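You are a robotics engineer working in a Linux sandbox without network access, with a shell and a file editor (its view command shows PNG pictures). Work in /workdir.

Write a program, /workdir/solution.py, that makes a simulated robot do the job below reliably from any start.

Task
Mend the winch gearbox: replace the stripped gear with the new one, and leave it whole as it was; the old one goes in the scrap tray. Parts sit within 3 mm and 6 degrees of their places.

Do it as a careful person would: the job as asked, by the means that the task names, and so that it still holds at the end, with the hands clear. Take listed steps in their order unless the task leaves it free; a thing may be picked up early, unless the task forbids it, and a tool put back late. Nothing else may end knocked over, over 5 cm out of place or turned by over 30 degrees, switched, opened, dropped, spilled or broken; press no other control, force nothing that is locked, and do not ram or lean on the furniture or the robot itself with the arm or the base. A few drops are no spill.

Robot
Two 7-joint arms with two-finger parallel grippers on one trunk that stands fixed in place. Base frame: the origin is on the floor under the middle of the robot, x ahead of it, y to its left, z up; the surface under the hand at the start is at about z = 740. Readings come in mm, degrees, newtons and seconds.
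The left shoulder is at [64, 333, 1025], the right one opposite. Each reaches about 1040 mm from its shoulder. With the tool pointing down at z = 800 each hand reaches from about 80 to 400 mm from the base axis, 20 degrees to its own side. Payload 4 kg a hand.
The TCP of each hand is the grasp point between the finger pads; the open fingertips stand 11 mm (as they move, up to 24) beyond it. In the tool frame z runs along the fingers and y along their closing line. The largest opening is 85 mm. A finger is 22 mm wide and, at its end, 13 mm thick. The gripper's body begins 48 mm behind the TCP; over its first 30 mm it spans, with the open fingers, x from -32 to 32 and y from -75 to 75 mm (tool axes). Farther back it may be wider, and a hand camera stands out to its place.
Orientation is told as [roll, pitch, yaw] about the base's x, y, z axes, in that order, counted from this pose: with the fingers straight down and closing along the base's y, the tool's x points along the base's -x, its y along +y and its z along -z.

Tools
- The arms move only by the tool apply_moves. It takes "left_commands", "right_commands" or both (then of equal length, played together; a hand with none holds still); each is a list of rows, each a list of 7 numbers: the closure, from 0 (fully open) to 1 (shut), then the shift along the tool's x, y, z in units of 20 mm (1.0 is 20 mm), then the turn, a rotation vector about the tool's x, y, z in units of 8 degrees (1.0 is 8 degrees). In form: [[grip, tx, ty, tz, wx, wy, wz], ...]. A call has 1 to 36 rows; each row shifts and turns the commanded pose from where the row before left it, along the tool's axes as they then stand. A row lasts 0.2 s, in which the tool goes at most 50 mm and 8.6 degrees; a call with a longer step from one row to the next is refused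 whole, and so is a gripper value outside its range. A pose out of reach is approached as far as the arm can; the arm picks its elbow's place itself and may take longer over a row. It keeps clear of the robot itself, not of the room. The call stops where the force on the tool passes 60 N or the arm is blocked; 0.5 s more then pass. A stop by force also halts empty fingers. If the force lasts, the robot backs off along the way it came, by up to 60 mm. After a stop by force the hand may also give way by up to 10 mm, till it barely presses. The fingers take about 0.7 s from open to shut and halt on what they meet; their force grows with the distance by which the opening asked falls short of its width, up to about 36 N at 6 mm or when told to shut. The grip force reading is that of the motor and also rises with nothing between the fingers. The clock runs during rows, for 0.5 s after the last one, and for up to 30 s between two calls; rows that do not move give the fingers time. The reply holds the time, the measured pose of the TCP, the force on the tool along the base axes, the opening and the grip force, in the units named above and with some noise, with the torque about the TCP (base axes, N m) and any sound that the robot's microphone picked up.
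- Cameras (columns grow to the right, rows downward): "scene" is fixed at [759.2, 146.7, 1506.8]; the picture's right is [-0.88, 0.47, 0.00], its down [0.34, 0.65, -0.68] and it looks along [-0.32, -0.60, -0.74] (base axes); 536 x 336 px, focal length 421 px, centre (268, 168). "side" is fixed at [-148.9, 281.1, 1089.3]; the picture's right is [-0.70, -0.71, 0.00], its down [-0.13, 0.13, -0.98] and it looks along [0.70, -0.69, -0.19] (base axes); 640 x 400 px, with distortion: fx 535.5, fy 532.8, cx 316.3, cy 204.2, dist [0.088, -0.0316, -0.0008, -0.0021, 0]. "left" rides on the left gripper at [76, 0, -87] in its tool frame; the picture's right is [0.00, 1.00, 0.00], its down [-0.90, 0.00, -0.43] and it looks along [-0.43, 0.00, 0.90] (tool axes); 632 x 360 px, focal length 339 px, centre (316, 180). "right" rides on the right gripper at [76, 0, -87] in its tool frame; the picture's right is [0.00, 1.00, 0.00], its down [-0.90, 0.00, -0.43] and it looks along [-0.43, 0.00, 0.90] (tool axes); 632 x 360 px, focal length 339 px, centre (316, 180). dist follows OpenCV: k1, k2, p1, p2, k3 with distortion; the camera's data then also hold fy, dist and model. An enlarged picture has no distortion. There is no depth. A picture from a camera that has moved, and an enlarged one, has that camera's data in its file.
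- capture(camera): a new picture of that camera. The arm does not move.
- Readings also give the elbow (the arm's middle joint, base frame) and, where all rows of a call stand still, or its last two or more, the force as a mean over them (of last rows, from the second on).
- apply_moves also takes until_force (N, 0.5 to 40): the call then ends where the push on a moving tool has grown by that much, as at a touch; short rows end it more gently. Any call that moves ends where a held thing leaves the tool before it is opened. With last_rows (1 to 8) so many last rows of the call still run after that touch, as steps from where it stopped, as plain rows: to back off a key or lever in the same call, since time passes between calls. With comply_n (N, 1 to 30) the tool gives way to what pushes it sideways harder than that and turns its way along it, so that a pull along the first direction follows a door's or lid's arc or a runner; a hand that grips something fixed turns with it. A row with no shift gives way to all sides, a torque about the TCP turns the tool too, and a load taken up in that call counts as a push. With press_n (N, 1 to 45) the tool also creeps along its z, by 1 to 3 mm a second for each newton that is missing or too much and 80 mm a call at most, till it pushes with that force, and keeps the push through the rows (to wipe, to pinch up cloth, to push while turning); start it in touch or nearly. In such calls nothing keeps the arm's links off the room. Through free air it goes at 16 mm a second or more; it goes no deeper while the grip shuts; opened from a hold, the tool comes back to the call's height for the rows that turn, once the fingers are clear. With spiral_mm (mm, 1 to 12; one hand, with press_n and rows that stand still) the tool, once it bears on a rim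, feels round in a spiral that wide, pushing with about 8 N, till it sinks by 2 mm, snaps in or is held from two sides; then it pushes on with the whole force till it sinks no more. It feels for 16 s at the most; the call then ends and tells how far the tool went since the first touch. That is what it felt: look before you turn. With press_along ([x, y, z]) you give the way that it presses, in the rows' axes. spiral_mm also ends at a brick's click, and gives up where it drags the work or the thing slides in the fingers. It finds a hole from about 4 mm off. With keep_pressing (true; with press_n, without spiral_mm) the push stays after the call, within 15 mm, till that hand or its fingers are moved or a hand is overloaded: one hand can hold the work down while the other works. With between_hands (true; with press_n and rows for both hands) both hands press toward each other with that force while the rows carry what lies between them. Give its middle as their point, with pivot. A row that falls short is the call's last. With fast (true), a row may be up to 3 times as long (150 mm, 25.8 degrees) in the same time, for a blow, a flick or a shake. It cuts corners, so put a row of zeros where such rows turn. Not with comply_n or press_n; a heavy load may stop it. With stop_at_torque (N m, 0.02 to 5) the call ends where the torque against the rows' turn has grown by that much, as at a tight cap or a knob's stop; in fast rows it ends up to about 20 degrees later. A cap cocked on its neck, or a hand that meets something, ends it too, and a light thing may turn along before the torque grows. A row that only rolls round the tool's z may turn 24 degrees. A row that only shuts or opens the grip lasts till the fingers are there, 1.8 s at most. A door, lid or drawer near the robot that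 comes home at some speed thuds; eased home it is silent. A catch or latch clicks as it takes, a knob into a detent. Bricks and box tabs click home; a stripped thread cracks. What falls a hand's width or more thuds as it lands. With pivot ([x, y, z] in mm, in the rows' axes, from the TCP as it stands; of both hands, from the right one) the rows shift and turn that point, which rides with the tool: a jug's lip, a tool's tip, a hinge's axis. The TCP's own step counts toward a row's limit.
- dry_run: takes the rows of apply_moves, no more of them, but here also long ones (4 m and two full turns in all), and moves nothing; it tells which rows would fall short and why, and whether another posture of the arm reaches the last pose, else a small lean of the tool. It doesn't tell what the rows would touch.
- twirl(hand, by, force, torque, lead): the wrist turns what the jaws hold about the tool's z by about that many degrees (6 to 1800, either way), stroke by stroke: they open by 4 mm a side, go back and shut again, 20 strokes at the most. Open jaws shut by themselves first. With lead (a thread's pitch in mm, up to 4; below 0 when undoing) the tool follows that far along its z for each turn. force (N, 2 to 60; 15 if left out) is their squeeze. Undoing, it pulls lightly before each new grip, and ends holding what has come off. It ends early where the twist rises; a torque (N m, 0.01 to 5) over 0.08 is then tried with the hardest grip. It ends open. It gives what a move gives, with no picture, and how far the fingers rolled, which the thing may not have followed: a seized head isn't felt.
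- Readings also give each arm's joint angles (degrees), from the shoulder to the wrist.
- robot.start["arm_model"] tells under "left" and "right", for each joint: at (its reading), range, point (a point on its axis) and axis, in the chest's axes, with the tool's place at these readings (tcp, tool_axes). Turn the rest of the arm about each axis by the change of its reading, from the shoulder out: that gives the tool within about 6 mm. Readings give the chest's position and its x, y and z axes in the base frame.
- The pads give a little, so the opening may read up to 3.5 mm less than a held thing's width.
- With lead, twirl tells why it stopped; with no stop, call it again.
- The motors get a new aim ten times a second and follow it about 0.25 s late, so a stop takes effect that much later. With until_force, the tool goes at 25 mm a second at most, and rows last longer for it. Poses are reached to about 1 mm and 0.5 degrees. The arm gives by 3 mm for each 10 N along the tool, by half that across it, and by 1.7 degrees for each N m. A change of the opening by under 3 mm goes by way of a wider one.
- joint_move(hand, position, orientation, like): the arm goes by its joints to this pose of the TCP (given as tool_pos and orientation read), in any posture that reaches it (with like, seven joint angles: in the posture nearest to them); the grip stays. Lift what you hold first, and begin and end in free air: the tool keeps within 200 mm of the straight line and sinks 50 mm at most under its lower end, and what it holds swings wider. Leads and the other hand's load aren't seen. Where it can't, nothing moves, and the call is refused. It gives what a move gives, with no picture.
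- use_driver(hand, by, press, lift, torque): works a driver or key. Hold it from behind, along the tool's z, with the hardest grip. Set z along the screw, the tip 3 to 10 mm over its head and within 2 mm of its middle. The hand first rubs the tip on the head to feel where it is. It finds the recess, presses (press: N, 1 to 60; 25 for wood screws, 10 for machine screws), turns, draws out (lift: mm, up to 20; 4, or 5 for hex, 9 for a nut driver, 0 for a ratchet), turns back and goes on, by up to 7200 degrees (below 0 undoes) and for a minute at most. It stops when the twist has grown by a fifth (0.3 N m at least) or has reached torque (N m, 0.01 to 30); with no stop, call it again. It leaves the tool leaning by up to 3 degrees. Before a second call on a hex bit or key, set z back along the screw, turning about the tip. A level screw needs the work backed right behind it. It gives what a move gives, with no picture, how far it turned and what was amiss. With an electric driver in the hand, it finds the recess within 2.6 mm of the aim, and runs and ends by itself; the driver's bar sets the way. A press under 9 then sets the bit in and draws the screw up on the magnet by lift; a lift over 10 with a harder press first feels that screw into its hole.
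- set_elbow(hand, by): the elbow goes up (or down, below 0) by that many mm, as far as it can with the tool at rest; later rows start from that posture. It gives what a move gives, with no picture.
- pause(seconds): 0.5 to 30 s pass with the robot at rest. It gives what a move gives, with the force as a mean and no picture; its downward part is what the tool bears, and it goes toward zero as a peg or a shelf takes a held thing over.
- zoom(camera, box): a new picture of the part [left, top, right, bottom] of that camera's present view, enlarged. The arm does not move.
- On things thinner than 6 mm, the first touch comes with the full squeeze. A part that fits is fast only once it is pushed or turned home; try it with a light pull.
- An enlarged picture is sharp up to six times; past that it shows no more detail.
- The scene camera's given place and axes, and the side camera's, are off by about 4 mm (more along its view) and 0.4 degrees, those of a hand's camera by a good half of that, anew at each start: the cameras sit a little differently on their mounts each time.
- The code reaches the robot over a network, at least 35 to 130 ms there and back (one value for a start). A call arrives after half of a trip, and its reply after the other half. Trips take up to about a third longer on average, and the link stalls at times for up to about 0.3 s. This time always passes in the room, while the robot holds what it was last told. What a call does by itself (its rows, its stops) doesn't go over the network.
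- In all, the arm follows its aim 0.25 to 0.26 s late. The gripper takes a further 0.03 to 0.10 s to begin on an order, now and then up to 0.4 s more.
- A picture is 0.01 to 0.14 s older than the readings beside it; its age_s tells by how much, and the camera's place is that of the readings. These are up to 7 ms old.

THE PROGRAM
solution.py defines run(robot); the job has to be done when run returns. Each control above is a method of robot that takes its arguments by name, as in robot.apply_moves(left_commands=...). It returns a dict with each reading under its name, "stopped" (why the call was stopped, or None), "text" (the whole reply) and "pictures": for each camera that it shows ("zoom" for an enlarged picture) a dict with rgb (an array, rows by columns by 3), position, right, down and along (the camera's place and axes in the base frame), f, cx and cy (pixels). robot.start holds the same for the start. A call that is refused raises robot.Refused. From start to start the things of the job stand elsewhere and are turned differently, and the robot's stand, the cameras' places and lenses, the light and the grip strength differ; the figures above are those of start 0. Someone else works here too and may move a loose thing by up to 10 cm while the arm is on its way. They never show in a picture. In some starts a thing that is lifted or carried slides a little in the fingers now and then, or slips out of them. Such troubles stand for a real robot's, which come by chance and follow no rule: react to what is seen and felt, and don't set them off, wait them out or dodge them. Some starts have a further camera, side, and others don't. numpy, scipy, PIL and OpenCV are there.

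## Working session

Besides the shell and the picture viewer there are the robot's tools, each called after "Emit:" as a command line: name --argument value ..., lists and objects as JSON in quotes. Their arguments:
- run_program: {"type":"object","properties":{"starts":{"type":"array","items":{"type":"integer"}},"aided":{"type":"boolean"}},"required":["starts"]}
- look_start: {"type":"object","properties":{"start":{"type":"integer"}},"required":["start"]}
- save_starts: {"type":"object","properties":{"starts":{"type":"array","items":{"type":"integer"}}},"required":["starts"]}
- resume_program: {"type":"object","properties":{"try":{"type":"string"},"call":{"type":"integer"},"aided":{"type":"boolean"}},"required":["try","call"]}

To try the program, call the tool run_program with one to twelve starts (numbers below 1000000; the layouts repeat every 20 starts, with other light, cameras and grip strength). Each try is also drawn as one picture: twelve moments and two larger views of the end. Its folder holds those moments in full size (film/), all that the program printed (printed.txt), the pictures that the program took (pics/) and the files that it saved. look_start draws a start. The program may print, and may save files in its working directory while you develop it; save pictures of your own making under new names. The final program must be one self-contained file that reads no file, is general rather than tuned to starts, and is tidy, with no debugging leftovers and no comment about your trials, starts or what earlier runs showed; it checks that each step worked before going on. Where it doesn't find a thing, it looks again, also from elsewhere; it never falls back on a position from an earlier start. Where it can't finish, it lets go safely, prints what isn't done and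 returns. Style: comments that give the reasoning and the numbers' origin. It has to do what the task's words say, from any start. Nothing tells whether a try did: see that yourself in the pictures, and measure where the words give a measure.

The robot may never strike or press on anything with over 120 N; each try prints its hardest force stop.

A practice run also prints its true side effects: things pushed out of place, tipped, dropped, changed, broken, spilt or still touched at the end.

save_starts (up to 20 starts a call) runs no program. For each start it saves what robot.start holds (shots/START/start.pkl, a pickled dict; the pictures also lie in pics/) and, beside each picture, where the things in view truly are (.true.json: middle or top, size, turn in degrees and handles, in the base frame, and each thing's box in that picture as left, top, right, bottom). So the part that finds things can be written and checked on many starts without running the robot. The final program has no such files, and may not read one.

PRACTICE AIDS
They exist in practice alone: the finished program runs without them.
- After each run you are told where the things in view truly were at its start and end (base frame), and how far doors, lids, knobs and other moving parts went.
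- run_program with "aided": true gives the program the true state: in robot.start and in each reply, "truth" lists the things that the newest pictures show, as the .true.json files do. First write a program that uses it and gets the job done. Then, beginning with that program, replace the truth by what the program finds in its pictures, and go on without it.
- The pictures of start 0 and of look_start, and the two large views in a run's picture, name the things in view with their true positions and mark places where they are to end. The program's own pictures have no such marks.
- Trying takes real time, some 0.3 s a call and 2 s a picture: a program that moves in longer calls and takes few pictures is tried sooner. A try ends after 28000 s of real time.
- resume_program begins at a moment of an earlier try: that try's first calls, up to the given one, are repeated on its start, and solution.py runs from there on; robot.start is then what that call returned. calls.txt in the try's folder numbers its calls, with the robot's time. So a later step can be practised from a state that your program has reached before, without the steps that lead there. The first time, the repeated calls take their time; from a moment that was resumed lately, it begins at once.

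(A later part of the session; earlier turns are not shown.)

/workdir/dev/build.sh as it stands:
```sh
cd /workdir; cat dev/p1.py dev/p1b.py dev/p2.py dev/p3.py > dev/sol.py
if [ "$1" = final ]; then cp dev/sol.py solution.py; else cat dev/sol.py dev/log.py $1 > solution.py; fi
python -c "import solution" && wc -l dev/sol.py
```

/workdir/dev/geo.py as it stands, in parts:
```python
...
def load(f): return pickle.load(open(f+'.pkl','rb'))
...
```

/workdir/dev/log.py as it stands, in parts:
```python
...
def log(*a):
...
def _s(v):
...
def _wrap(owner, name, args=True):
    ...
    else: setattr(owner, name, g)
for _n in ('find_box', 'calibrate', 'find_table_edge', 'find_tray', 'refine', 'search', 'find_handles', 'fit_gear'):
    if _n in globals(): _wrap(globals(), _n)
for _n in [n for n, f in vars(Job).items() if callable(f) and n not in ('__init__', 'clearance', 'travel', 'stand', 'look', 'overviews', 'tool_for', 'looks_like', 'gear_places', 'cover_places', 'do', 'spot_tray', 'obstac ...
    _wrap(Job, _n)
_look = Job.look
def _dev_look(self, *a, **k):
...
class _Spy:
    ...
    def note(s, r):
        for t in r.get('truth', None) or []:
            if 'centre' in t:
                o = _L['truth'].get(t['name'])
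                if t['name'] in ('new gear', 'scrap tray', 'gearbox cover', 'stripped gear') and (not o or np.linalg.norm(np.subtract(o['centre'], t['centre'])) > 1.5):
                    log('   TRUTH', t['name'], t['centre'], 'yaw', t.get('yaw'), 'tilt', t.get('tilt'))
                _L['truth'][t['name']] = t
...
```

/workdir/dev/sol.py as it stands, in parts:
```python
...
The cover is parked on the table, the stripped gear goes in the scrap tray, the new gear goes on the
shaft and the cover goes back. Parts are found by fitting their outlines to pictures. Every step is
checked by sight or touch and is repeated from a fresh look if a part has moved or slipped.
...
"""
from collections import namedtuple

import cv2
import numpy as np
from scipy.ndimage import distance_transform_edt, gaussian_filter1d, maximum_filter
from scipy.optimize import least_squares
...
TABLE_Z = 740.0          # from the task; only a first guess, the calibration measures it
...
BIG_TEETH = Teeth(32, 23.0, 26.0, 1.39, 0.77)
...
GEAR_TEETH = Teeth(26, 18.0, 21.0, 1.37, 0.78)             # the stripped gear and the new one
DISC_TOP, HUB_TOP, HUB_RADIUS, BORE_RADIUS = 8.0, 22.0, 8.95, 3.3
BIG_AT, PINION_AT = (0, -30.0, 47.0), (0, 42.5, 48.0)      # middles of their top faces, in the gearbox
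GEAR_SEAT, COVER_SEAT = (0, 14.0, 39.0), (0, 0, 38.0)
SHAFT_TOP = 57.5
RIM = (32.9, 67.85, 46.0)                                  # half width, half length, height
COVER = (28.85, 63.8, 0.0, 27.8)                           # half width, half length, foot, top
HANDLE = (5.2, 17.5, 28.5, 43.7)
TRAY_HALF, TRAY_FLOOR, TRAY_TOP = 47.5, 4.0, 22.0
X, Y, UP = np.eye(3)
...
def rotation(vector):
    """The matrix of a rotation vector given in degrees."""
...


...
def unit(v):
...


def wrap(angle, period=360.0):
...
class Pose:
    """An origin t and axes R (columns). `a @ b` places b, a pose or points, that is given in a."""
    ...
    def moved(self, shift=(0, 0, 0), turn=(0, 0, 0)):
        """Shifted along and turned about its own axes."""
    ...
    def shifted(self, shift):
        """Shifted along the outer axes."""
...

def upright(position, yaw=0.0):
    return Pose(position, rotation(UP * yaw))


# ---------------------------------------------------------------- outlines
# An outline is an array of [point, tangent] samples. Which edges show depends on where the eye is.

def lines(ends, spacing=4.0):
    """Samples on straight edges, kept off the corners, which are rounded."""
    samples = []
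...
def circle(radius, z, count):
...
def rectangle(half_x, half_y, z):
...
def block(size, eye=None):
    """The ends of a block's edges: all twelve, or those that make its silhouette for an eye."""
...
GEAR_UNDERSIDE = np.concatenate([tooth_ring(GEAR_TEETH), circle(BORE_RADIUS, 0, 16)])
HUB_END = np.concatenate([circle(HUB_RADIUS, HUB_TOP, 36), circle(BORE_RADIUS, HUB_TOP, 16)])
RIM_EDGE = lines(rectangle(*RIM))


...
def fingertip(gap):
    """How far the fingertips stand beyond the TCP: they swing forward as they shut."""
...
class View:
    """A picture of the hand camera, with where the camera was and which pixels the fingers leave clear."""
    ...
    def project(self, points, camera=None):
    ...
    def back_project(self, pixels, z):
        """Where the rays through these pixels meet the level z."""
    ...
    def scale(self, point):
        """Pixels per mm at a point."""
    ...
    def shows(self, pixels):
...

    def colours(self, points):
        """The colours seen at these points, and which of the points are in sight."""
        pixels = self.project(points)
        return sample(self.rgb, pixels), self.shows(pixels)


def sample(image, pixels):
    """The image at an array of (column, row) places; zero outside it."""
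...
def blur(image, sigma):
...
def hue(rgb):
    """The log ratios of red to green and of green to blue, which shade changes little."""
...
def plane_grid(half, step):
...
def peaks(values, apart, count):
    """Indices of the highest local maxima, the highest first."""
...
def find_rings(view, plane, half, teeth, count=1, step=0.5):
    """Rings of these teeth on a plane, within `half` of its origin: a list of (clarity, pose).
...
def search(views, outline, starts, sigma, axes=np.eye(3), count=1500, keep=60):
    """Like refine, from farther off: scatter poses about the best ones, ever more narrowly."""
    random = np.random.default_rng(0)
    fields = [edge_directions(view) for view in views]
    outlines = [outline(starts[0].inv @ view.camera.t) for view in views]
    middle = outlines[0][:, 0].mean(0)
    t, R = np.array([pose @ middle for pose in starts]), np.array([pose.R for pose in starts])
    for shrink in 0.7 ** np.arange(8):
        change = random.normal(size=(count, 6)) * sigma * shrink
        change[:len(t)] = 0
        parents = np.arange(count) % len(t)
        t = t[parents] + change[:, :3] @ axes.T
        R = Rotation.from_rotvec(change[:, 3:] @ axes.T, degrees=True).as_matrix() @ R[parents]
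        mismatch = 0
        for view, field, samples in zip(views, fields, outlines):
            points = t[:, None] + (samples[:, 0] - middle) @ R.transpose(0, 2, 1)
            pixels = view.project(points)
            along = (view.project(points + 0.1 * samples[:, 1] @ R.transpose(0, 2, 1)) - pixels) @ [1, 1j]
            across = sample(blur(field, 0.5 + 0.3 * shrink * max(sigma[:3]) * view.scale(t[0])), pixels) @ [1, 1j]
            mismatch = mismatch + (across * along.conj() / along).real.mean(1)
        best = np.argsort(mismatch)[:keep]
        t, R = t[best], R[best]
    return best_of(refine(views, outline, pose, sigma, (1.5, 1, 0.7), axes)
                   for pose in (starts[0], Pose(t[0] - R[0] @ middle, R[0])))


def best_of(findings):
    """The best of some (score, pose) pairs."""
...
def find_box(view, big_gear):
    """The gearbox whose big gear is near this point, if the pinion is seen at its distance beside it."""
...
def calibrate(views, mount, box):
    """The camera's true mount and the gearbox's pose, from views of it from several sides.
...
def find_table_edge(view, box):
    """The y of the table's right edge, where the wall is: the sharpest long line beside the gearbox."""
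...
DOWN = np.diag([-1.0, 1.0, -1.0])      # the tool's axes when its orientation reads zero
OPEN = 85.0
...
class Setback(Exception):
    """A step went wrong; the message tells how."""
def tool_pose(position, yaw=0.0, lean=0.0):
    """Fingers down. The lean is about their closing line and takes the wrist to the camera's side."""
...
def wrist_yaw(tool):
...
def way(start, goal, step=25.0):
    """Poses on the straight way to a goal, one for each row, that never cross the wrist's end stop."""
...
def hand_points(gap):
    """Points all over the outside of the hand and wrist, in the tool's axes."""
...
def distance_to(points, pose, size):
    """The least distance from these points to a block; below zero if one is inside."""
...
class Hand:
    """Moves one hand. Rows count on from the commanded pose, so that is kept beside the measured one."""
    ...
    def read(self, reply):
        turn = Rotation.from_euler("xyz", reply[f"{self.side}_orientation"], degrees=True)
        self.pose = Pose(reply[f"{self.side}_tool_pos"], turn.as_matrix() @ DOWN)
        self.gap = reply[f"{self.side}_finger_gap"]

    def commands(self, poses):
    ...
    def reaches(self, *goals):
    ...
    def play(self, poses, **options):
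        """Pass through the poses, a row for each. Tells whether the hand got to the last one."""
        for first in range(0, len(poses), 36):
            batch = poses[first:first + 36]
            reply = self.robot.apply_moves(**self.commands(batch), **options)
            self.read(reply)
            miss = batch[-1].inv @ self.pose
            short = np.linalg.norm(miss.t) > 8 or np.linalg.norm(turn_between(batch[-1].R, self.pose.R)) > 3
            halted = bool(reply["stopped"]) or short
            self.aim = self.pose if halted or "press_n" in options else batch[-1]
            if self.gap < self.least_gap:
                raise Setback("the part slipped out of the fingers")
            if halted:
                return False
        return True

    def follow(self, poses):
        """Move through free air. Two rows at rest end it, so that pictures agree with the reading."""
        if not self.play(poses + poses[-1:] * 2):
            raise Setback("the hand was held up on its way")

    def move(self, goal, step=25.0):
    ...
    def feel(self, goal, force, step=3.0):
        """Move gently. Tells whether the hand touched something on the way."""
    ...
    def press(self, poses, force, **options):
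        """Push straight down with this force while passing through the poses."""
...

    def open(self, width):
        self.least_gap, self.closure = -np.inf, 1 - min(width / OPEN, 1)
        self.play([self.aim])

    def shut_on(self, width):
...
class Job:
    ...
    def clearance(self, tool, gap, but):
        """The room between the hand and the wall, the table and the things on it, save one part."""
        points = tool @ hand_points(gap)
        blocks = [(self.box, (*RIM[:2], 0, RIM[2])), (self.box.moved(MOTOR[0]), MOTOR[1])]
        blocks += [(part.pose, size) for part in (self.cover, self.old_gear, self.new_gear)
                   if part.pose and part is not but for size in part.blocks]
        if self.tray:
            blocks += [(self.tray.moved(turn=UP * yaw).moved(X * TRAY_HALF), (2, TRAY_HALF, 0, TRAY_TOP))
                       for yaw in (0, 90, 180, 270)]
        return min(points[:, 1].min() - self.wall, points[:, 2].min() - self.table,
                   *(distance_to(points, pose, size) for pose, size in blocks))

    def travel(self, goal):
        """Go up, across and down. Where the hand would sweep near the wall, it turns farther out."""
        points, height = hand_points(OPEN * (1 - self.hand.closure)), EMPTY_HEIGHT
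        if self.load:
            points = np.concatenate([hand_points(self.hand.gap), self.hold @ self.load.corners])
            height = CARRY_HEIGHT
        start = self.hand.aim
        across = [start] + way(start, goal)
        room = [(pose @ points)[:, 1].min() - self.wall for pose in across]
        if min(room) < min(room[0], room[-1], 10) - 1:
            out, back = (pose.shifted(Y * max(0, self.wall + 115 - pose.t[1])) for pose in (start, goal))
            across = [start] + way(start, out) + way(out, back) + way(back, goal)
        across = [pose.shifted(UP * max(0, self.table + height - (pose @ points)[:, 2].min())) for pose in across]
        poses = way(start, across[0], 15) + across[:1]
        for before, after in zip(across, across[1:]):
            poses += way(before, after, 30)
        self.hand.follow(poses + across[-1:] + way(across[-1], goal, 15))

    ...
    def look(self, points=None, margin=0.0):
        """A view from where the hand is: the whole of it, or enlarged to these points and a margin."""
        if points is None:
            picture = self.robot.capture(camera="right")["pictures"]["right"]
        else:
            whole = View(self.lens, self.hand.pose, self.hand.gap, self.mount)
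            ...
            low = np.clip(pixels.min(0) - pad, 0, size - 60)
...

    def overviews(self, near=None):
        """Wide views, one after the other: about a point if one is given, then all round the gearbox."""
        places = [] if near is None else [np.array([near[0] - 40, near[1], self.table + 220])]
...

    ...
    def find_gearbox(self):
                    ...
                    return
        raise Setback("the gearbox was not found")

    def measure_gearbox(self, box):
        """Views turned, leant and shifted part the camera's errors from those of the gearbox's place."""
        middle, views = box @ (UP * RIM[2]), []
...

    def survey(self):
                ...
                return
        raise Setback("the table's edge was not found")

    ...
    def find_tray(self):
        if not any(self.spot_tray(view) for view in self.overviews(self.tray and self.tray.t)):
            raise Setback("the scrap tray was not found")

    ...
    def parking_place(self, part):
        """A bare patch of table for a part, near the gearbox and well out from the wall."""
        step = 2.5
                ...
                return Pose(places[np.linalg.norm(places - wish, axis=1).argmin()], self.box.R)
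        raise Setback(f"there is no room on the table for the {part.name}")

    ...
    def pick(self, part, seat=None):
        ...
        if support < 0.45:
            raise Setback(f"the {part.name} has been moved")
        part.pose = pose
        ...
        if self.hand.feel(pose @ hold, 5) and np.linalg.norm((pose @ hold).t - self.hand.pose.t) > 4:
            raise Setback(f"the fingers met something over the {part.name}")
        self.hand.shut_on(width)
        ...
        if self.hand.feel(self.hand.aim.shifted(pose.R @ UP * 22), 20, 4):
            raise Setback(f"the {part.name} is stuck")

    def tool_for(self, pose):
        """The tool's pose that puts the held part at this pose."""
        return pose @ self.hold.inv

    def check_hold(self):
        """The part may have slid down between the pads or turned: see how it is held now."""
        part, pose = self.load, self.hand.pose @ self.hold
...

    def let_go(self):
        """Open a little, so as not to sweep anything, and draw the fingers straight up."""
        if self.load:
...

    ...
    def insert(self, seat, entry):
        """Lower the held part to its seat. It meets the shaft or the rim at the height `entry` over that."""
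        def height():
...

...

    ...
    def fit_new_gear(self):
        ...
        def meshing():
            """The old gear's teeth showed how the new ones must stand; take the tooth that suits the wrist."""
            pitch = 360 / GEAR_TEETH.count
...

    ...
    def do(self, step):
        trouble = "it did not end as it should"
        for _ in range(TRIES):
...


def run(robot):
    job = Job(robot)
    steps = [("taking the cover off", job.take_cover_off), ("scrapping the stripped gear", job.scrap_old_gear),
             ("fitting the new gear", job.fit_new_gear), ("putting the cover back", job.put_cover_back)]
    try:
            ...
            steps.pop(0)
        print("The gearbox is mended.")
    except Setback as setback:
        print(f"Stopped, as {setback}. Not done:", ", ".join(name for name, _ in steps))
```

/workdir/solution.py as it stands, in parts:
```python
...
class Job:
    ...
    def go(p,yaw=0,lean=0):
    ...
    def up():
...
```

View /tmp/m1.png

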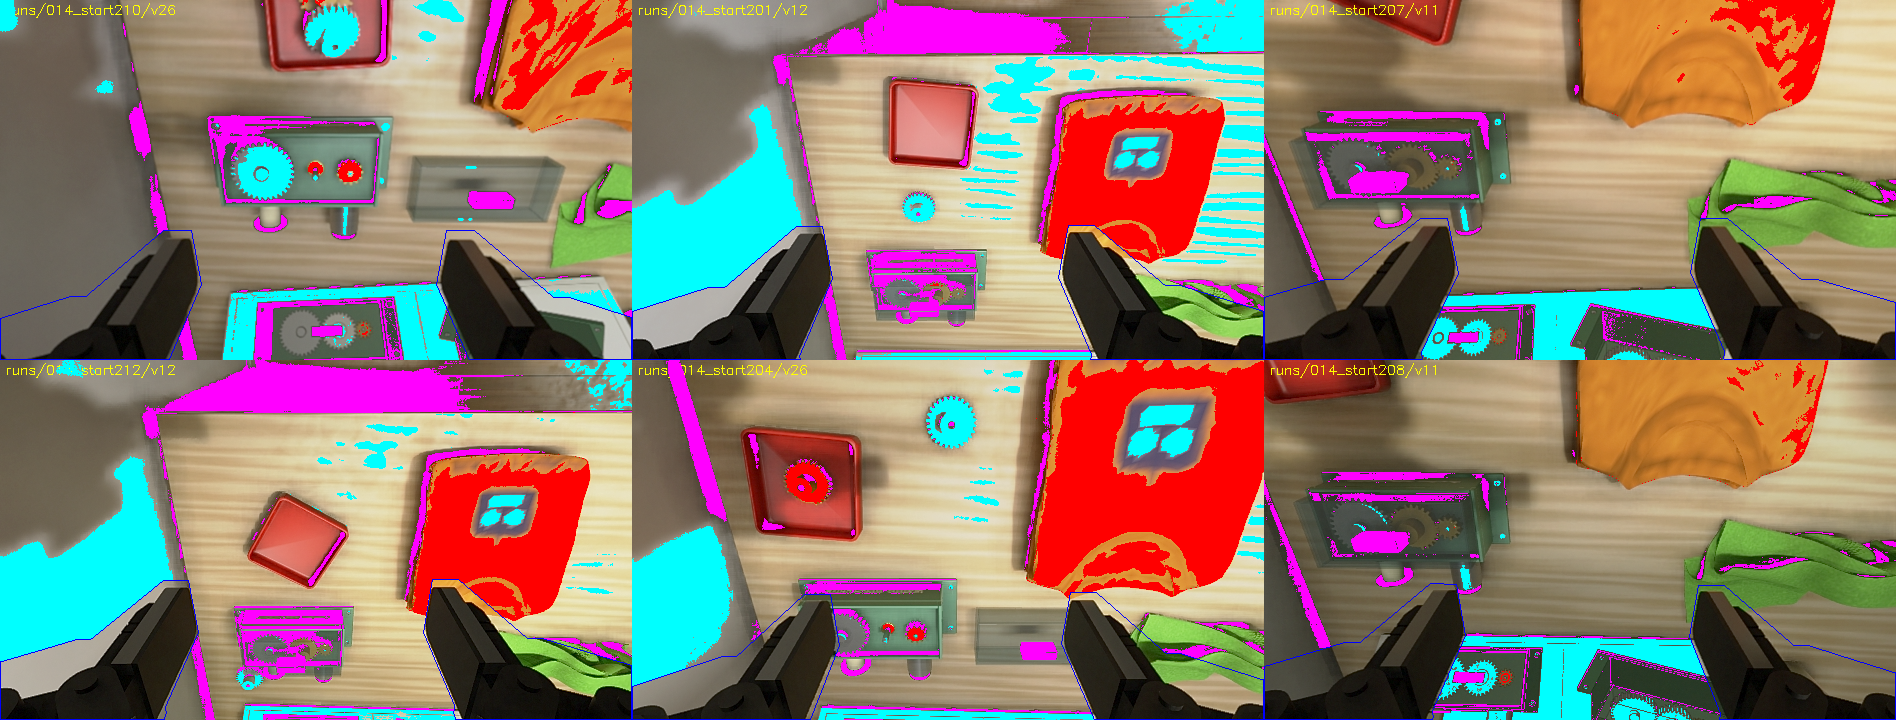

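```bash
cd /workdir; cp -r dev dev_bak1; python - <<'E'
import re
p=open('dev/p1.py').read()
p=p.replace("from scipy.ndimage import distance_transform_edt, gaussian_filter1d, maximum_filter","from scipy.ndimage import gaussian_filter1d, maximum_filter")
p=p.replace('''def upright(position, yaw=0.0):
    return Pose(position, rotation(UP * yaw))
''','''def upright(position, yaw=0.0):
    return Pose(position, rotation(UP * yaw))


def tilts(step, most):
    """Turns that tip the z axis every way, in even steps of about this many degrees."""
    return [rotation(rotation(UP * towards) @ X * tilt) for tilt in range(0, most + 1, step)
            for towards in np.linspace(0, 360, int(360 * np.sin(np.radians(tilt)) / step) + 1, endpoint=False)]
''')
p=p.replace('''HUB_END = np.concatenate([circle(HUB_RADIUS, HUB_TOP, 36), circle(BORE_RADIUS, HUB_TOP, 16)])
''','''HUB_END = np.concatenate([circle(HUB_RADIUS, HUB_TOP, 36), circle(BORE_RADIUS, HUB_TOP, 16)])
COVER_EDGES = np.concatenate([lines(block(COVER), 8.0), lines(block(HANDLE), 3.0)])
''')
p=p.replace('''    t, R = np.array([pose @ middle for pose in starts]), np.array([pose.R for pose in starts])
    for shrink in 0.7 ** np.arange(8):
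        change = random.normal(size=(count, 6)) * sigma * shrink
        change[:len(t)] = 0
        parents = np.arange(count) % len(t)
''','''    t, R = np.array([pose @ middle for pose in starts]), np.array([pose.R for pose in starts])
    for shrink in 0.7 ** np.arange(8):
        parents = np.arange(max(count, len(t))) % len(t)
        change = random.normal(size=(len(parents), 6)) * sigma * shrink
        change[:len(t)] = 0
''')
open('dev/p1.py','w').write(p)

p=open('dev/p1b.py').read()
p=p.rstrip('\n')+'''


def find_spots(views, masks, points, radius, count=1):
    """Those of a grid of points at which the views' masks show a lone patch of about this radius."""
    score = 0
    for view, mask in zip(views, masks):
        size, mask = radius * view.scale(points.reshape(-1, 3).mean(0)), np.float32(mask * view.clear)
        score = score + sample(blur(mask, 0.7 * size) - blur(mask, 1.6 * size), view.project(points)) / len(views)
    return [points[at] for at in peaks(score, 15, count) if score[at] > 0.05]


def fit_gear(views, planes, reach, count):
    """The gear, either way up, whose teeth lie on one of these planes near its origin: (support, pose)."""
    rings = [(clarity, ring, view) for view in views for plane in planes
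             if unit(view.camera.t - plane.t) @ plane.R[:, 2] > 0.5           # teeth seen edge on tell nothing
             for clarity, ring in find_rings(view, plane, reach, GEAR_TEETH, 2, 0.6)]
    findings = []
    for _, ring, view in sorted(rings, key=lambda found: -found[0])[:count]:
        for pose in (ring.moved(-UP * DISC_TOP), ring.moved(turn=X * 180)):
            _, pose = refine([view], gear_outline, pose, [4, 4, 6, 5, 5, 3], (1.5, 1, 1))
            findings.append(refine(views, gear_outline, pose, [3, 3, 5, 3, 3, 3], (2, 1.5, 1, 0.7, 0.5)))
    return best_of(findings)


# ---------------------------------------------------------------- the loose parts

class Part:
    """A loose part. It has a mark, a patch of telling colour by which it is spotted wherever it lies."""

    def __init__(self, name):
        self.name = name
        self.pose = None                           # as it was seen last; None if that no longer holds
        self.whereabouts = None                    # a point at which to begin a search
        self.parking = None                        # its place on the table

    def shows_mark(self, view, pose, wood):
        pixels = view.project(pose @ self.mark)
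        marked = sample(np.float32(self.marks(view, wood)), pixels)[view.shows(pixels)]
        return marked.size > 0 and marked.mean() > 0.4

    def sits_at(self, seat):
        """Within half of the task's 3 mm and 6 degrees."""
        return np.linalg.norm(self.pose.t - seat.t) < 1.5 and self.pose.tilt < 3


def pinch(shoulder, yaw, lean):
    """The tool's pose on a hub or handle: the fingertips' lowest corner stays 3.5 mm over its shoulder."""
    corner = [11 * np.sign(lean), 0, fingertip(25)]
    beside = 11 * np.sign(lean) * np.cos(np.radians(2 * lean))      # the more it leans, the nearer the middle
    return upright(UP * (shoulder + 3.5), yaw) @ tool_pose(-X * beside, 0, lean).moved(-np.array(corner))


class Gear(Part):
    blocks = [(GEAR_TEETH.tip, GEAR_TEETH.tip, 0.0, DISC_TOP), (HUB_RADIUS, HUB_RADIUS, DISC_TOP, HUB_TOP)]
    hull = np.concatenate([circle(size[0], z, 16)[:, 0] for size in blocks for z in size[2:]])
    mark, mark_radius, size = circle(14, DISC_TOP / 2, 24)[:, 0], 17.0, 25.0
    outline = staticmethod(gear_outline)
    turns = range(-180, 180, 15)                   # ways in which it may stand in its parking place

    def __init__(self, name, brass):
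        super().__init__(name)
        self.brass = brass

    def marks(self, view, wood):
        """Brass is far less blue than the wood; white is bluer and less red, and brighter than steel."""
        red, yellow = np.moveaxis(hue(view.rgb) - wood, -1, 0)
        if self.brass:
            return (yellow > 0.35) & (np.abs(red - 0.15) < 0.2)
        return (yellow < -0.15) * (np.abs(red + 0.17) < 0.15) * np.clip(2 * view.brightness() - 0.8, 0, 1.5)

    def fit_near(self, views, pose):
        return fit_gear(views, [pose.moved(UP * DISC_TOP), pose.moved(turn=X * 180)], 20, 2)

    def fit_anyhow(self, views, spot):
        return fit_gear(views, [Pose(spot, R) for R in tilts(13, 91)], 14, 8)

    def holds(self):
        """(pose of the tool, width): on the hub, and across the disc if it lies too far over for that."""
        for yaw in range(0, 360, 15):
            for lean in LEANS:
                yield pinch(DISC_TOP, yaw, lean), 2 * HUB_RADIUS
            if self.pose.tilt > 30:
                for lean in range(-180, 180, 10):
                    yield tool_pose(UP * DISC_TOP / 2, yaw, lean).moved(-UP * 16), 2 * GEAR_TEETH.tip


class Cover(Part):
    blocks = [COVER, HANDLE]
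    hull = np.concatenate([block(size).reshape(-1, 3) for size in blocks])
    mark, mark_radius, size = np.linspace([0, -12, 38], [0, 12, 38], 9), 10.0, 75.0
    outline = staticmethod(cover_outline)
    turns = (0,)

    def marks(self, view, wood):
        """The handle is black; the gearbox's shaded sides are as dark, but green."""
        return (view.brightness() < 0.42) & (hue(view.rgb)[..., 0] - wood[0] > -0.3)

    def fit_near(self, views, pose):
        return search(views, cover_outline, [pose], np.full(6, 2))

    def fit_anyhow(self, views, spot):
        """Try it every way about its handle. Its ends are alike, so it counts as turned the lesser way."""
        findings = []
        for turns in (tilts(8, 8), tilts(8, 48), tilts(12, 180)):
            starts = [Pose(spot, R).moved(-self.mark.mean(0), UP * yaw) for R in turns for yaw in range(-90, 90, 6)]
            _, pose = search(views, lambda eye: COVER_EDGES, starts, np.array([4, 4, 4, 4, 4, 4]))
            findings.append(self.fit_near(views, pose.moved(turn=UP * 180 * (abs(pose.yaw) > 90))))
        return best_of(findings)

    def holds(self):
        for yaw in (0, 90, 180, 270):
            for lean in LEANS:
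                yield pinch(COVER[3], yaw, lean), 2 * HANDLE[0 if yaw % 180 else 1]
'''
# parts go after the arm section
a,b=p.split("\n\n# ---------------------------------------------------------------- the loose parts\n")
open('dev/p1b.py','w').write(a)
open('dev/p2b.py','w').write("\n\n# ---------------------------------------------------------------- the loose parts\n\nLEANS = (0, 12, -12, 24, -24, 36, -36, 48, -48)\n\n"+b)
p=open('dev/p1.py').read()
p=p.replace('''    def colours(self, points):''','''    def brightness(self):
        """Of each pixel, against the picture's median, since the light differs from day to day."""
        return self.rgb.max(-1) / np.median(self.rgb.max(-1)[self.clear])

    def colours(self, points):''')
open('dev/p1.py','w').write(p)

p=open('dev/p2.py').read()
p=p.replace('''        self.gap = reply[f"{self.side}_finger_gap"]
''','''        self.gap, self.joints = reply[f"{self.side}_finger_gap"], reply[f"{self.side}_joint angles"]
        self.stopped = bool(reply.get("stopped"))
''')
p=p.replace('''            halted = bool(reply["stopped"]) or short
''','''            halted = self.stopped or short
''')
p=p.replace('''    def follow(self, poses):
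        """Move through free air. Two rows at rest end it, so that pictures agree with the reading."""
        if not self.play(poses + poses[-1:] * 2):
            raise Setback("the hand was held up on its way")
''','''    def follow(self, poses, exact=True):
        """Move through free air. Two rows at rest end it, so that pictures agree with the reading."""
        if not self.play(poses + poses[-1:] * 2) and (exact or self.stopped):
            raise Setback("the hand was held up on its way")
''')
p=p.replace('''    def open(self, width):''','''    def unfold(self):
        """Near the shoulder the arm can fold over backward, and then it falls short of far places."""
        if self.joints[1] < 0:
            turn = Rotation.from_matrix(self.aim.R @ DOWN).as_euler("xyz", degrees=True)
            with suppress(self.robot.Refused):
                self.read(self.robot.joint_move(hand=self.side, position=self.aim.t.tolist(),
                                                orientation=turn.tolist(), like=[0, 30, 0, 80, 0, 70, -150]))
                self.aim = self.pose

    def open(self, width):''')
open('dev/p2.py','w').write(p)
p=open('dev/p1.py').read()
p=p.replace("from collections import namedtuple\n","from collections import namedtuple\nfrom contextlib import suppress\n")
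open('dev/p1.py','w').write(p)
E
cat > dev/p3.py <<'E'


# ---------------------------------------------------------------- the job

TRIES = 8
CARRY_HEIGHT = 72.0                    # of a carried part over the table: clear of the gears and the cloths
EMPTY_HEIGHT = 115.0                   # of the empty fingers: clear of the cover, even if it lies aslant
MOST_TILT = 42.0                       # of the hand; beyond this its body comes too near the table
BENCH_DEPTH = 135.0                    # behind the gearbox's middle; there the leaflet stands, leaning back
MOTOR = ((30, 0, 0), (32, 56, 0, 36))  # the motor and the drum stand out from the gearbox's side
HOUSING = (*RIM[:2], 0, RIM[2])


class Job:
    def __init__(self, robot):
        self.robot, self.hand = robot, Hand(robot, "right")
        self.lens = robot.start["pictures"]["right"]
        axes = np.column_stack([self.lens[name] for name in ("right", "down", "along")])
        self.mount = self.hand.pose.inv @ Pose(self.lens["position"], Rotation.from_matrix(axes).as_matrix())
        self.cover = Cover("cover")
        self.old_gear, self.new_gear = Gear("stripped gear", brass=True), Gear("new gear", brass=False)
        self.box = self.tray = self.wood = self.gear_seat = None
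        self.table, self.wall, self.back = TABLE_Z, -np.inf, np.inf
        self.home = np.array([480, self.hand.pose.t[1] + 40, TABLE_Z + 300])      # high over the bench
        self.load = self.hold = None               # the part in the hand, and its pose in the tool's axes

    # ------------------------------------------------------------ getting about

    def clearance(self, tool, gap, but):
        """The room between the hand and the wall, the table and the things on it, save one part."""
        points = tool @ hand_points(gap)
        blocks = [(self.box, HOUSING), (self.box.moved(MOTOR[0]), MOTOR[1])]
        blocks += [(part.pose, size) for part in (self.cover, self.old_gear, self.new_gear)
                   if part.pose and part is not but for size in part.blocks]
        if self.tray:
            blocks += [(self.tray.moved(turn=UP * yaw).moved(X * TRAY_HALF), (2, TRAY_HALF, 0, TRAY_TOP))
                       for yaw in (0, 90, 180, 270)]
        x, y, z = (points - UP * self.table).T
        return min(y.min() - self.wall, z.min(), (self.back + 0.7 * z - x).min(),
                   *(distance_to(points, pose, size) for pose, size in blocks))

    def travel(self, goal, exact=True):
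        """Go up, across and down. Where the hand would sweep near the wall, it turns farther out."""
        points, height = hand_points(self.hand.gap), EMPTY_HEIGHT
        if self.load:
            points, height = np.concatenate([points, self.hold @ self.load.hull]), CARRY_HEIGHT
        start = self.hand.aim
        across = [start] + way(start, goal)
        room = [(pose @ points)[:, 1].min() - self.wall for pose in across]
        if min(room) < min(room[0], room[-1], 10) - 1:
            out, back = (pose.shifted(Y * max(0, self.wall + 115 - pose.t[1])) for pose in (start, goal))
            across = [start] + way(start, out) + way(out, back) + way(back, goal)
        across = [pose.shifted(UP * max(0, self.table + height - (pose @ points)[:, 2].min())) for pose in across]
        poses = way(start, across[0], 15) + across[:1]
        for before, after in zip(across, across[1:]):
            poses += way(before, after, 30)
        self.hand.follow(poses + across[-1:] + way(across[-1], goal, 15), exact)

    def stand(self, position, yaw=0.0, lean=0.0):
        """Take the camera to a place, or as near as the room, the robot's own trunk and its reach allow."""
        position = np.clip(position, [240, self.wall + 85, 0], [self.back - 20, np.inf, np.inf])
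        self.travel(tool_pose(position, yaw, lean), exact=False)

    def go_home(self):
        self.stand(self.home)
        self.hand.unfold()

    def look(self, points=None, margin=0.0):
        """A view from where the hand is: the whole of it, or enlarged to these points and a margin."""
        if points is None:
            picture = self.robot.capture(camera="right")["pictures"]["right"]
        else:
            whole = View(self.lens, self.hand.pose, self.hand.gap, self.mount)
            points, size = np.atleast_2d(points), np.array(whole.clear.shape[::-1])
            pixels, pad = whole.project(points), margin * whole.scale(points[0])
            low = np.clip(pixels.min(0) - pad, 0, size - 60)
            high = np.clip(pixels.max(0) + pad, low + 60, size)
            picture = self.robot.zoom(camera="right", box=[int(edge) for edge in (*low, *high)])["pictures"]["zoom"]
        return View(picture, self.hand.pose, self.hand.gap, self.mount)

    def look_round(self, points, margin, count):
        """Close views of some points from up to three sides, the last from straight above."""
        middle, views = np.atleast_2d(points).mean(0), []
        for offset, lean in (((50, -35, 135), -25), ((-35, 60, 100), 15), ((0, 0, 115), 0))[-count:]:
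            self.stand(middle + offset, 0, lean)
            views.append(self.look(points, margin))
        return views

    def overviews(self, near=None):
        """Wide views, one after the other: about a point if one is given, then all round the gearbox."""
        places = [] if near is None else [np.array([near[0] - 40, near[1], self.table + 220])]
        places += [self.box.t + offset for offset in ((-250, 30, 300), (0, -20, 240), (-40, 120, 260), (-220, -40, 200))]
        if not self.load:
            self.hand.open(OPEN)
        for place in places:
            self.stand(place)
            yield self.look()

    # ------------------------------------------------------------ finding things

    def find_gearbox(self):
        self.go_home()
        for offset in ((0, 0, 0), (-120, 0, 0), (110, 0, 0), (0, 120, 0), (-120, 120, 0)):    # not toward the wall
            self.stand(self.home + offset)
            view = self.look()
            ahead = upright(view.back_project(view.centre, self.table + BIG_AT[2]))
            for _, ring in find_rings(view, ahead, (230, 330), BIG_TEETH, 3, 0.8):
                box = find_box(self.look(ring.t, 100), ring.t)
                if box and self.measure_gearbox(box):
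                    return
        raise Setback("the gearbox was not found")

    def measure_gearbox(self, box):
        """Views turned, leant and shifted part the camera's errors from those of the gearbox's place."""
        middle, views = box @ (UP * RIM[2]), []
        for offset, yaw, lean in (((0, 10, 100), -30, 0), ((0, 10, 125), 45, 0), ((0, 70, 110), 0, 0),
                                  ((-25, 0, 100), 0, 22), ((0, 0, 110), 0, 0)):
            self.stand(middle + offset, yaw, lean)
            views.append(self.look(box @ rectangle(*RIM)[:, 0], 10))
        support, mount, box = calibrate(views, self.mount, box)
        if support > 0.5:
            self.mount, self.box, self.table, self.back = mount, box, box.t[2], box.t[0] + BENCH_DEPTH
            self.cover.pose, self.old_gear.pose = box.moved(COVER_SEAT), box.moved(GEAR_SEAT)
        return support > 0.5

    def survey(self):
        """Find the wall and the colour of the table."""
        for view in self.overviews():
            edge = find_table_edge(view, self.box)
            if edge is not None:
                rgb, seen = view.colours(plane_grid((140, 140), 4) + self.box.t)
                self.wall, self.wood = edge, np.median(hue(rgb)[seen], 0)
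                self.home[1] = max(self.home[1], self.wall + 200)
                self.spot_tray(view)
                return
        raise Setback("the table's edge was not found")

    def spot_tray(self, view):
        plane = upright(view.back_project(view.centre, self.table + TRAY_TOP))
        share, tray = find_tray(view, plane, self.wood)
        if share > 0.5:
            self.tray = tray
        return share > 0.5

    def find_tray(self):
        """Returns the view that shows it."""
        for view in self.overviews(self.tray and self.tray.t):
            if self.spot_tray(view):
                return view
        raise Setback("the scrap tray was not found")

    def sightings(self, part):
        """Places on the bench where wide views show the part's mark, none of them twice."""
        bench, seen = plane_grid((330, 330), 2.0) + self.box.t + UP * 30, []
        for view in self.overviews(part.whereabouts):
            for place in find_spots([view], [part.marks(view, self.wood)], bench[
                    np.ix_(bench[:, 0, 0] < self.back, bench[0, :, 1] > self.wall)], part.mark_radius, 3):
                if all(np.linalg.norm(place - before) > 15 for before in seen):
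                    seen.append(place)
                    yield place

    def find(self, part):
        """Look for a part where it was last, and then wherever its mark shows."""
        def accept(views, support, pose):
            found = support > 0.5 and any(part.shows_mark(view, pose, self.wood) for view in views[-2:])
            if found:
                part.pose, part.whereabouts = pose, pose.t
            return found

        if part.pose:
            views = self.look_round(part.pose @ part.hull, 12, 2)
            if accept(views, *part.fit_near(views, part.pose)):
                return
        part.pose = None
        for place in self.sightings(part):
            views = self.look_round(place, part.size + 30, 3)
            space = plane_grid((36, 36), 2.0)[:, :, None] + np.arange(-26, 60, 2.0)[:, None] * UP + place
            for spot in find_spots(views, [part.marks(view, self.wood) for view in views], space, part.mark_radius):
                if accept(views, *part.fit_anyhow(views, spot)):
                    return
        raise Setback(f"the {part.name} was not found")

    def parking_place(self, part):
        """A bare patch of table for a part, near the gearbox and well out from the wall."""
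        step = 2.5
        points = self.box @ plane_grid((250, 280), step)
        outside = np.ceil(np.maximum(np.array(part.blocks[0][:2]) + 12, 40) / step).astype(int)
        bare = np.zeros(points.shape[:2], bool)
        for view in self.overviews(self.box.t + Y * 150):
            rgb, seen = view.colours(points)
            tint = cv2.medianBlur(np.abs(hue(rgb) - self.wood).max(-1), 5)
            bare |= seen & ((tint < 0.16) | (rgb[..., 0] > 245)) & (points[..., 1] > self.wall + 30)
            fits = cv2.erode(bare.astype(np.uint8), np.ones(2 * outside + 1), borderValue=0) > 0
            if fits.any():
                places = points[fits]
                wish = self.box.t + [30, 170, 0]
                return Pose(places[np.linalg.norm(places - wish, axis=1).argmin()], self.box.R)
        raise Setback(f"there is no room on the table for the {part.name}")

    # ------------------------------------------------------------ handling things

    def choose(self, part, options):
        """The plainest option that has room and is in reach. Each is (poses of the tool, width, cost, ...)."""
        ranked = []
        for option in options:
            tools, width, cost = option[:3]
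            if all(180 - tool.tilt < MOST_TILT + 1 for tool in tools):
                room = min(self.clearance(tool, width + 12, part) for tool in tools)
                cost += sum(abs(wrist_yaw(tool)) / 10 + (180 - tool.tilt) / 2 for tool in tools)
                ranked += [(cost + 20 * max(0, 4 - room), option)] * int(room > -2)
        for _, option in sorted(ranked, key=lambda entry: entry[0])[:40]:
            if self.hand.reaches(*option[0]):
                return option
        raise Setback(f"the hand has no room for the {part.name}")

    def pick(self, part, seat=None):
        """Of the holds that suit the seat too, prefer the one most in line with the part."""
        _, width, _, hold = self.choose(part, (([pose @ hold for pose in (part.pose, seat) if pose], width,
                                                180 - hold.tilt, hold) for hold, width in part.holds()))
        self.hand.open(width + 12)
        self.travel((part.pose @ hold).moved(-UP * 45))
        view = self.look(part.pose @ part.hull, 8)
        support, pose = refine([view], part.outline, part.pose, np.ones(6), (1.5, 1, 0.7))
        if support > 0.45:
            part.pose = pose
        elif part.pose.tilt < 30 or not part.shows_mark(view, part.pose, self.wood):   # edge on, only that shows
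            raise Setback(f"the {part.name} has been moved")
        grip = part.pose @ hold
        self.hand.move(grip.moved(-UP * 22), 10)
        if self.hand.feel(grip, 5) and np.linalg.norm(grip.t - self.hand.pose.t) > 4:
            raise Setback(f"the fingers met something over the {part.name}")
        self.hand.shut_on(width)
        self.load, self.hold = part, self.hand.pose.inv @ part.pose
        self.hold.t[1] = 0                         # the fingers centre what they grip
        if self.hand.feel(self.hand.aim.shifted(UP * 22), 20, 4):
            raise Setback(f"the {part.name} is stuck")

    def tool_for(self, pose):
        """The tool's pose that puts the held part at this pose."""
        return pose @ self.hold.inv

    def check_hold(self):
        """The part may have slid down between the pads or turned: see how it is held now."""
        part, pose = self.load, self.hand.pose @ self.hold
        view = self.look(pose @ part.hull, 10)
        sigma = np.array([1.5, 0.4, 2.5, 0.5, 2, 1 if part is self.cover else 6])
        support, pose = search([view], part.outline, [pose], sigma, upright(pose.t, self.hand.pose.yaw).R)
        if support > 0.55:
            self.hold = self.hand.pose.inv @ pose

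    def let_go(self):
        """Open a little, so as not to sweep anything, and draw the fingers straight up."""
        if self.load:
            part, self.load = self.load, None
            part.pose = self.hand.pose @ self.hold
            part.whereabouts = part.pose.t
        self.hand.open(self.hand.gap + 12)
        self.hand.move(self.hand.aim.shifted(UP * 30), 10)

    def over(self, place, turns, most_tilt):
        """The tool's pose that stands the held part at a place, as upright as this tilt of the hand allows."""
        options = []
        for turn in turns:
            tool = self.tool_for(place.moved(turn=UP * turn))
            tipped = unit(np.cross(tool.R[:, 2], -UP)) * max(0, 180 - tool.tilt - most_tilt)
            tool = Pose(R=rotation(tipped) @ tool.R)
            hull = tool @ self.hold @ self.load.hull
            foot = (tool @ self.hold).t * [1, 1, 0] + UP * hull[:, 2].min()
            options.append(([tool.shifted(place.t - foot)], self.hand.gap, 0))
        return self.choose(self.load, options)[0][0]

    def set_down(self, tool):
        """Lower the held part from just over this pose of the tool till it touches, and let go."""
        self.travel(tool.shifted(UP * 28))
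        self.hand.feel(tool.shifted(-UP * 8), 4)
        self.let_go()

    def park(self, part):
        """Stand a part on the table. A gear let go at under 70 degrees falls back on its flat side."""
        part.parking = part.parking or self.parking_place(part)
        self.pick(part)
        self.set_down(self.over(part.parking, part.turns, MOST_TILT))

    def insert(self, seat, entry):
        """Lower the held part to its seat. It meets the shaft or the rim at the height `entry` over that."""
        def height():
            return (self.hand.pose @ self.hold).t[2] - seat.t[2]

        tool = self.tool_for(seat)
        self.hand.move(tool.shifted(UP * (entry + 6)), 10)
        self.hand.feel(tool.shifted(-UP * 3), 5, 2)
        if height() > entry - 4:
            self.hand.press([self.hand.aim] * 3, 8, spiral_mm=3)
        if height() > 1.5:
            start = self.hand.aim @ self.hold
            swing = 1 if self.load is self.cover else 7           # half a tooth either way
            turns = swing * np.sin(np.linspace(0, 2 * np.pi, 25))
            self.hand.press([self.tool_for(start.moved(turn=UP * turn)) for turn in turns], 5)
        if height() > 5:
            raise Setback(f"the {self.load.name} did not go home")
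        self.let_go()

    # ------------------------------------------------------------ the steps
    # Each step looks first. It returns True if it sees its work done, and else does the work once.

    def take_cover_off(self):
        cover = self.cover
        self.find(cover)
        room = distance_to(cover.pose @ COVER_EDGES[:, 0], self.box, HOUSING)
        if cover.pose.tilt < 5 and cover.pose.t[2] < self.table + 6 and room > 5:
            return True
        self.park(cover)
        return False

    def scrap_old_gear(self):
        gear = self.old_gear
        view = self.find_tray()
        inside = view.project(self.tray @ (plane_grid((42, 42), 1.0) + UP * TRAY_FLOOR * 3))
        if self.gear_seat and sample(np.float32(gear.marks(view, self.wood)), inside).sum() > 500:
            return True                            # that many square mm are a good third of its face
        self.find(gear)
        self.gear_seat = self.gear_seat or upright(self.box @ GEAR_SEAT, gear.pose.yaw)
        self.pick(gear)
        for _ in range(TRIES):
            tray = self.tray
            place = upright(tray @ (UP * TRAY_FLOOR))
            place.t[1] = np.clip(self.wall + 72, place.t[1], place.t[1] + 15)
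            tool = self.over(place, gear.turns, 0)
            self.travel(tool.shifted(UP * CARRY_HEIGHT))
            if not self.spot_tray(self.look()):
                self.find_tray()
            if np.linalg.norm(self.tray.t - tray.t) < 8:
                break
        self.set_down(tool)
        return False

    def fit_new_gear(self):
        gear = self.new_gear

        def meshing():
            """The old gear's teeth showed how the new ones must stand; take the tooth that suits the wrist."""
            pitch = 360 / GEAR_TEETH.count
            turns = round(wrap(-self.tool_for(self.gear_seat).yaw) / pitch)
            return self.gear_seat.moved(turn=UP * turns * pitch)

        self.find(gear)
        if gear.sits_at(self.gear_seat):
            return True
        if gear.pose.tilt > 6:
            self.park(gear)
            return False
        self.pick(gear)
        self.travel(self.tool_for(meshing()).shifted(UP * 32))
        self.check_hold()
        self.insert(meshing(), SHAFT_TOP - GEAR_SEAT[2])
        return False

    def put_cover_back(self):
        cover, seat = self.cover, self.box.moved(COVER_SEAT)
        self.find(cover)
        if cover.sits_at(seat):
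            return True
        if cover.pose.tilt > 6:
            self.park(cover)
            return False
        self.pick(cover, seat)
        self.travel(self.tool_for(seat).shifted(UP * 34))
        self.check_hold()
        self.insert(seat, BIG_AT[2] - COVER_SEAT[2])
        return False

    def recover(self):
        """After a setback, put what is still held back where it was, or at least down, and rise clear."""
        part = self.load
        with suppress(Setback):
            if part and self.hand.gap > self.hand.least_gap:
                self.set_down(self.over(part.parking, part.turns, MOST_TILT) if part.parking
                              else self.tool_for(part.pose))
        if self.load and self.hand.gap < self.hand.least_gap:      # it fell somewhere on the way here
            part.whereabouts, part.pose, self.load = (part.pose.t + self.hand.pose.t) / 2, None, None
        with suppress(Setback):
            if self.load:
                self.hand.feel(self.hand.aim.shifted(-UP * (self.hand.aim.t[2] - self.table)), 4)
        with suppress(Setback):
            self.let_go()
            if self.hand.joints[1] < 0:
                self.go_home()

    def do(self, step):
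        trouble = "it did not end as it should"
        for _ in range(TRIES):
            try:
                if step():
                    return
            except (Setback, self.robot.Refused) as setback:
                trouble = setback
                self.recover()
        raise Setback(trouble)


def run(robot):
    job = Job(robot)
    steps = [("taking the cover off", job.take_cover_off), ("scrapping the stripped gear", job.scrap_old_gear),
             ("fitting the new gear", job.fit_new_gear), ("putting the cover back", job.put_cover_back),
             ("a last look in the scrap tray", job.scrap_old_gear)]
    try:
        left = Hand(robot, "left")
        left.move(left.aim.shifted([0, 260, 30]), 40)          # out of the right arm's way
        job.find_gearbox()
        job.survey()
        while steps:
            job.do(steps[0][1])
            steps.pop(0)
        print("The gearbox is mended.")
    except (Setback, robot.Refused) as setback:
        print(f"Stopped, as {setback}. Not done:", ", ".join(name for name, _ in steps))
E
sed -i 's#dev/p2.py dev/p3.py#dev/p2.py dev/p2b.py dev/p3.py#' dev/build.sh
python - <<'E'
p=open('/workdir/dev/log.py').read()
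p=p.replace("'find_handles', 'fit_gear')","'find_spots', 'fit_gear')").replace("'refine', 'search',","'search',")
p=p.replace("'gear_places', 'cover_places',","'sightings', 'look_round', 'choose', 'over',")
p=p.replace("_look = Job.look","""for _c in (Gear, Cover): _wrap(_c, 'fit_anyhow')
_refine = refine
def refine(views, outline, pose, sigma, reaches, *a):
    r = _refine(views, outline, pose, sigma, reaches, *a)
    if np.all(np.asarray(sigma) == 1): log('< pregrasp', _s(r))
    return r
_look = Job.look""")
open('/workdir/dev/log.py','w').write(p)
E
cat > dev/hook.py <<'E'

# forced drops, for practising recovery
import random as _random
_H = dict(left=dict(cover=2, old=1, new=2), armed=None, rng=None)
_play = Hand.play
_pick = Job.pick
def _hook_pick(self, part, seat=None):
    _H['rng'] = _H['rng'] or _random.Random(int(self.mount.t[0] * 1e4))
    _pick(self, part, seat)
    key = 'cover' if part is self.cover else 'old' if part is self.old_gear else 'new'
    _H['armed'] = (key, self) if _H['left'][key] and _H['rng'].random() < 0.75 else None
Job.pick = _hook_pick
def _hook_play(self, poses, **o):
    if _H['armed'] and self.side == 'right' and not o and len(poses) > 8:
        key, job = _H['armed']; _H['armed'] = None; rng = _H['rng']
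        d = np.array([np.linalg.norm(p.t[:2] - poses[0].t[:2]) for p in poses])
        ks = [k for k in range(min(len(poses), 32)) if 0 < d[k] < d.max() - 1]
        if ks:
            _H['left'][key] -= 1
            k = max(1, rng.choice(ks) - rng.choice([0, 1]))
            poses = poses[:k + 2] + [poses[min(k + 2, len(poses) - 1)]] * 4
            rows = self.commands(poses)['right_commands']
            for r in rows[k:k + 3]: r[0] = max(0, 1 - (self.gap + 14) / 85)
            log('FORCED DROP', key)
            reply = self.robot.apply_moves(right_commands=rows); self.read(reply); self.aim = self.pose
            if self.gap < self.least_gap: raise Setback('the part slipped out of the fingers')
            raise Setback('forced drop failed')
    return _play(self, poses, **o)
Hand.play = _hook_play
E
bash dev/build.sh dev/hook.py; cd dev; python - <<'E'
from sol import *
np.set_printoptions(precision=1,suppress=True)
for lean in LEANS:
    h=pinch(8,0,lean); print(lean,h.t,h@[[11,0,23.8],[-11,0,23.8]])
print(len(tilts(13,91)),len(tilts(8,8)),len(tilts(8,48)),len(tilts(12,180)))
E
```

```text
1120 dev/sol.py
0 [ 0.   0.  35.3] [[-11.    0.   11.5]
 [ 11.    0.   11.5]]
12 [-4.2  0.  37. ] [[-10.    0.   11.5]
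 [ 11.5   0.   16. ]]
-12 [ 4.2  0.  37. ] [[-11.5   0.   16. ]
 [ 10.    0.   11.5]]
24 [-7.   0.  37.7] [[-7.3  0.  11.5]
 [12.8  0.  20.4]]
-24 [ 7.   0.  37.7] [[-12.8   0.   20.4]
 [  7.3   0.   11.5]]
36 [-8.5  0.  37.2] [[-3.4  0.  11.5]
 [14.4  0.  24.4]]
-36 [ 8.5  0.  37.2] [[-14.4   0.   24.4]
 [  3.4   0.   11.5]]
48 [-9.2  0.  35.6] [[ 1.2  0.  11.5]
 [15.9  0.  27.8]]
-48 [ 9.2  0.  35.6] [[-15.9   0.   27.8]
 [ -1.2   0.   11.5]]
143 8 127 294
```

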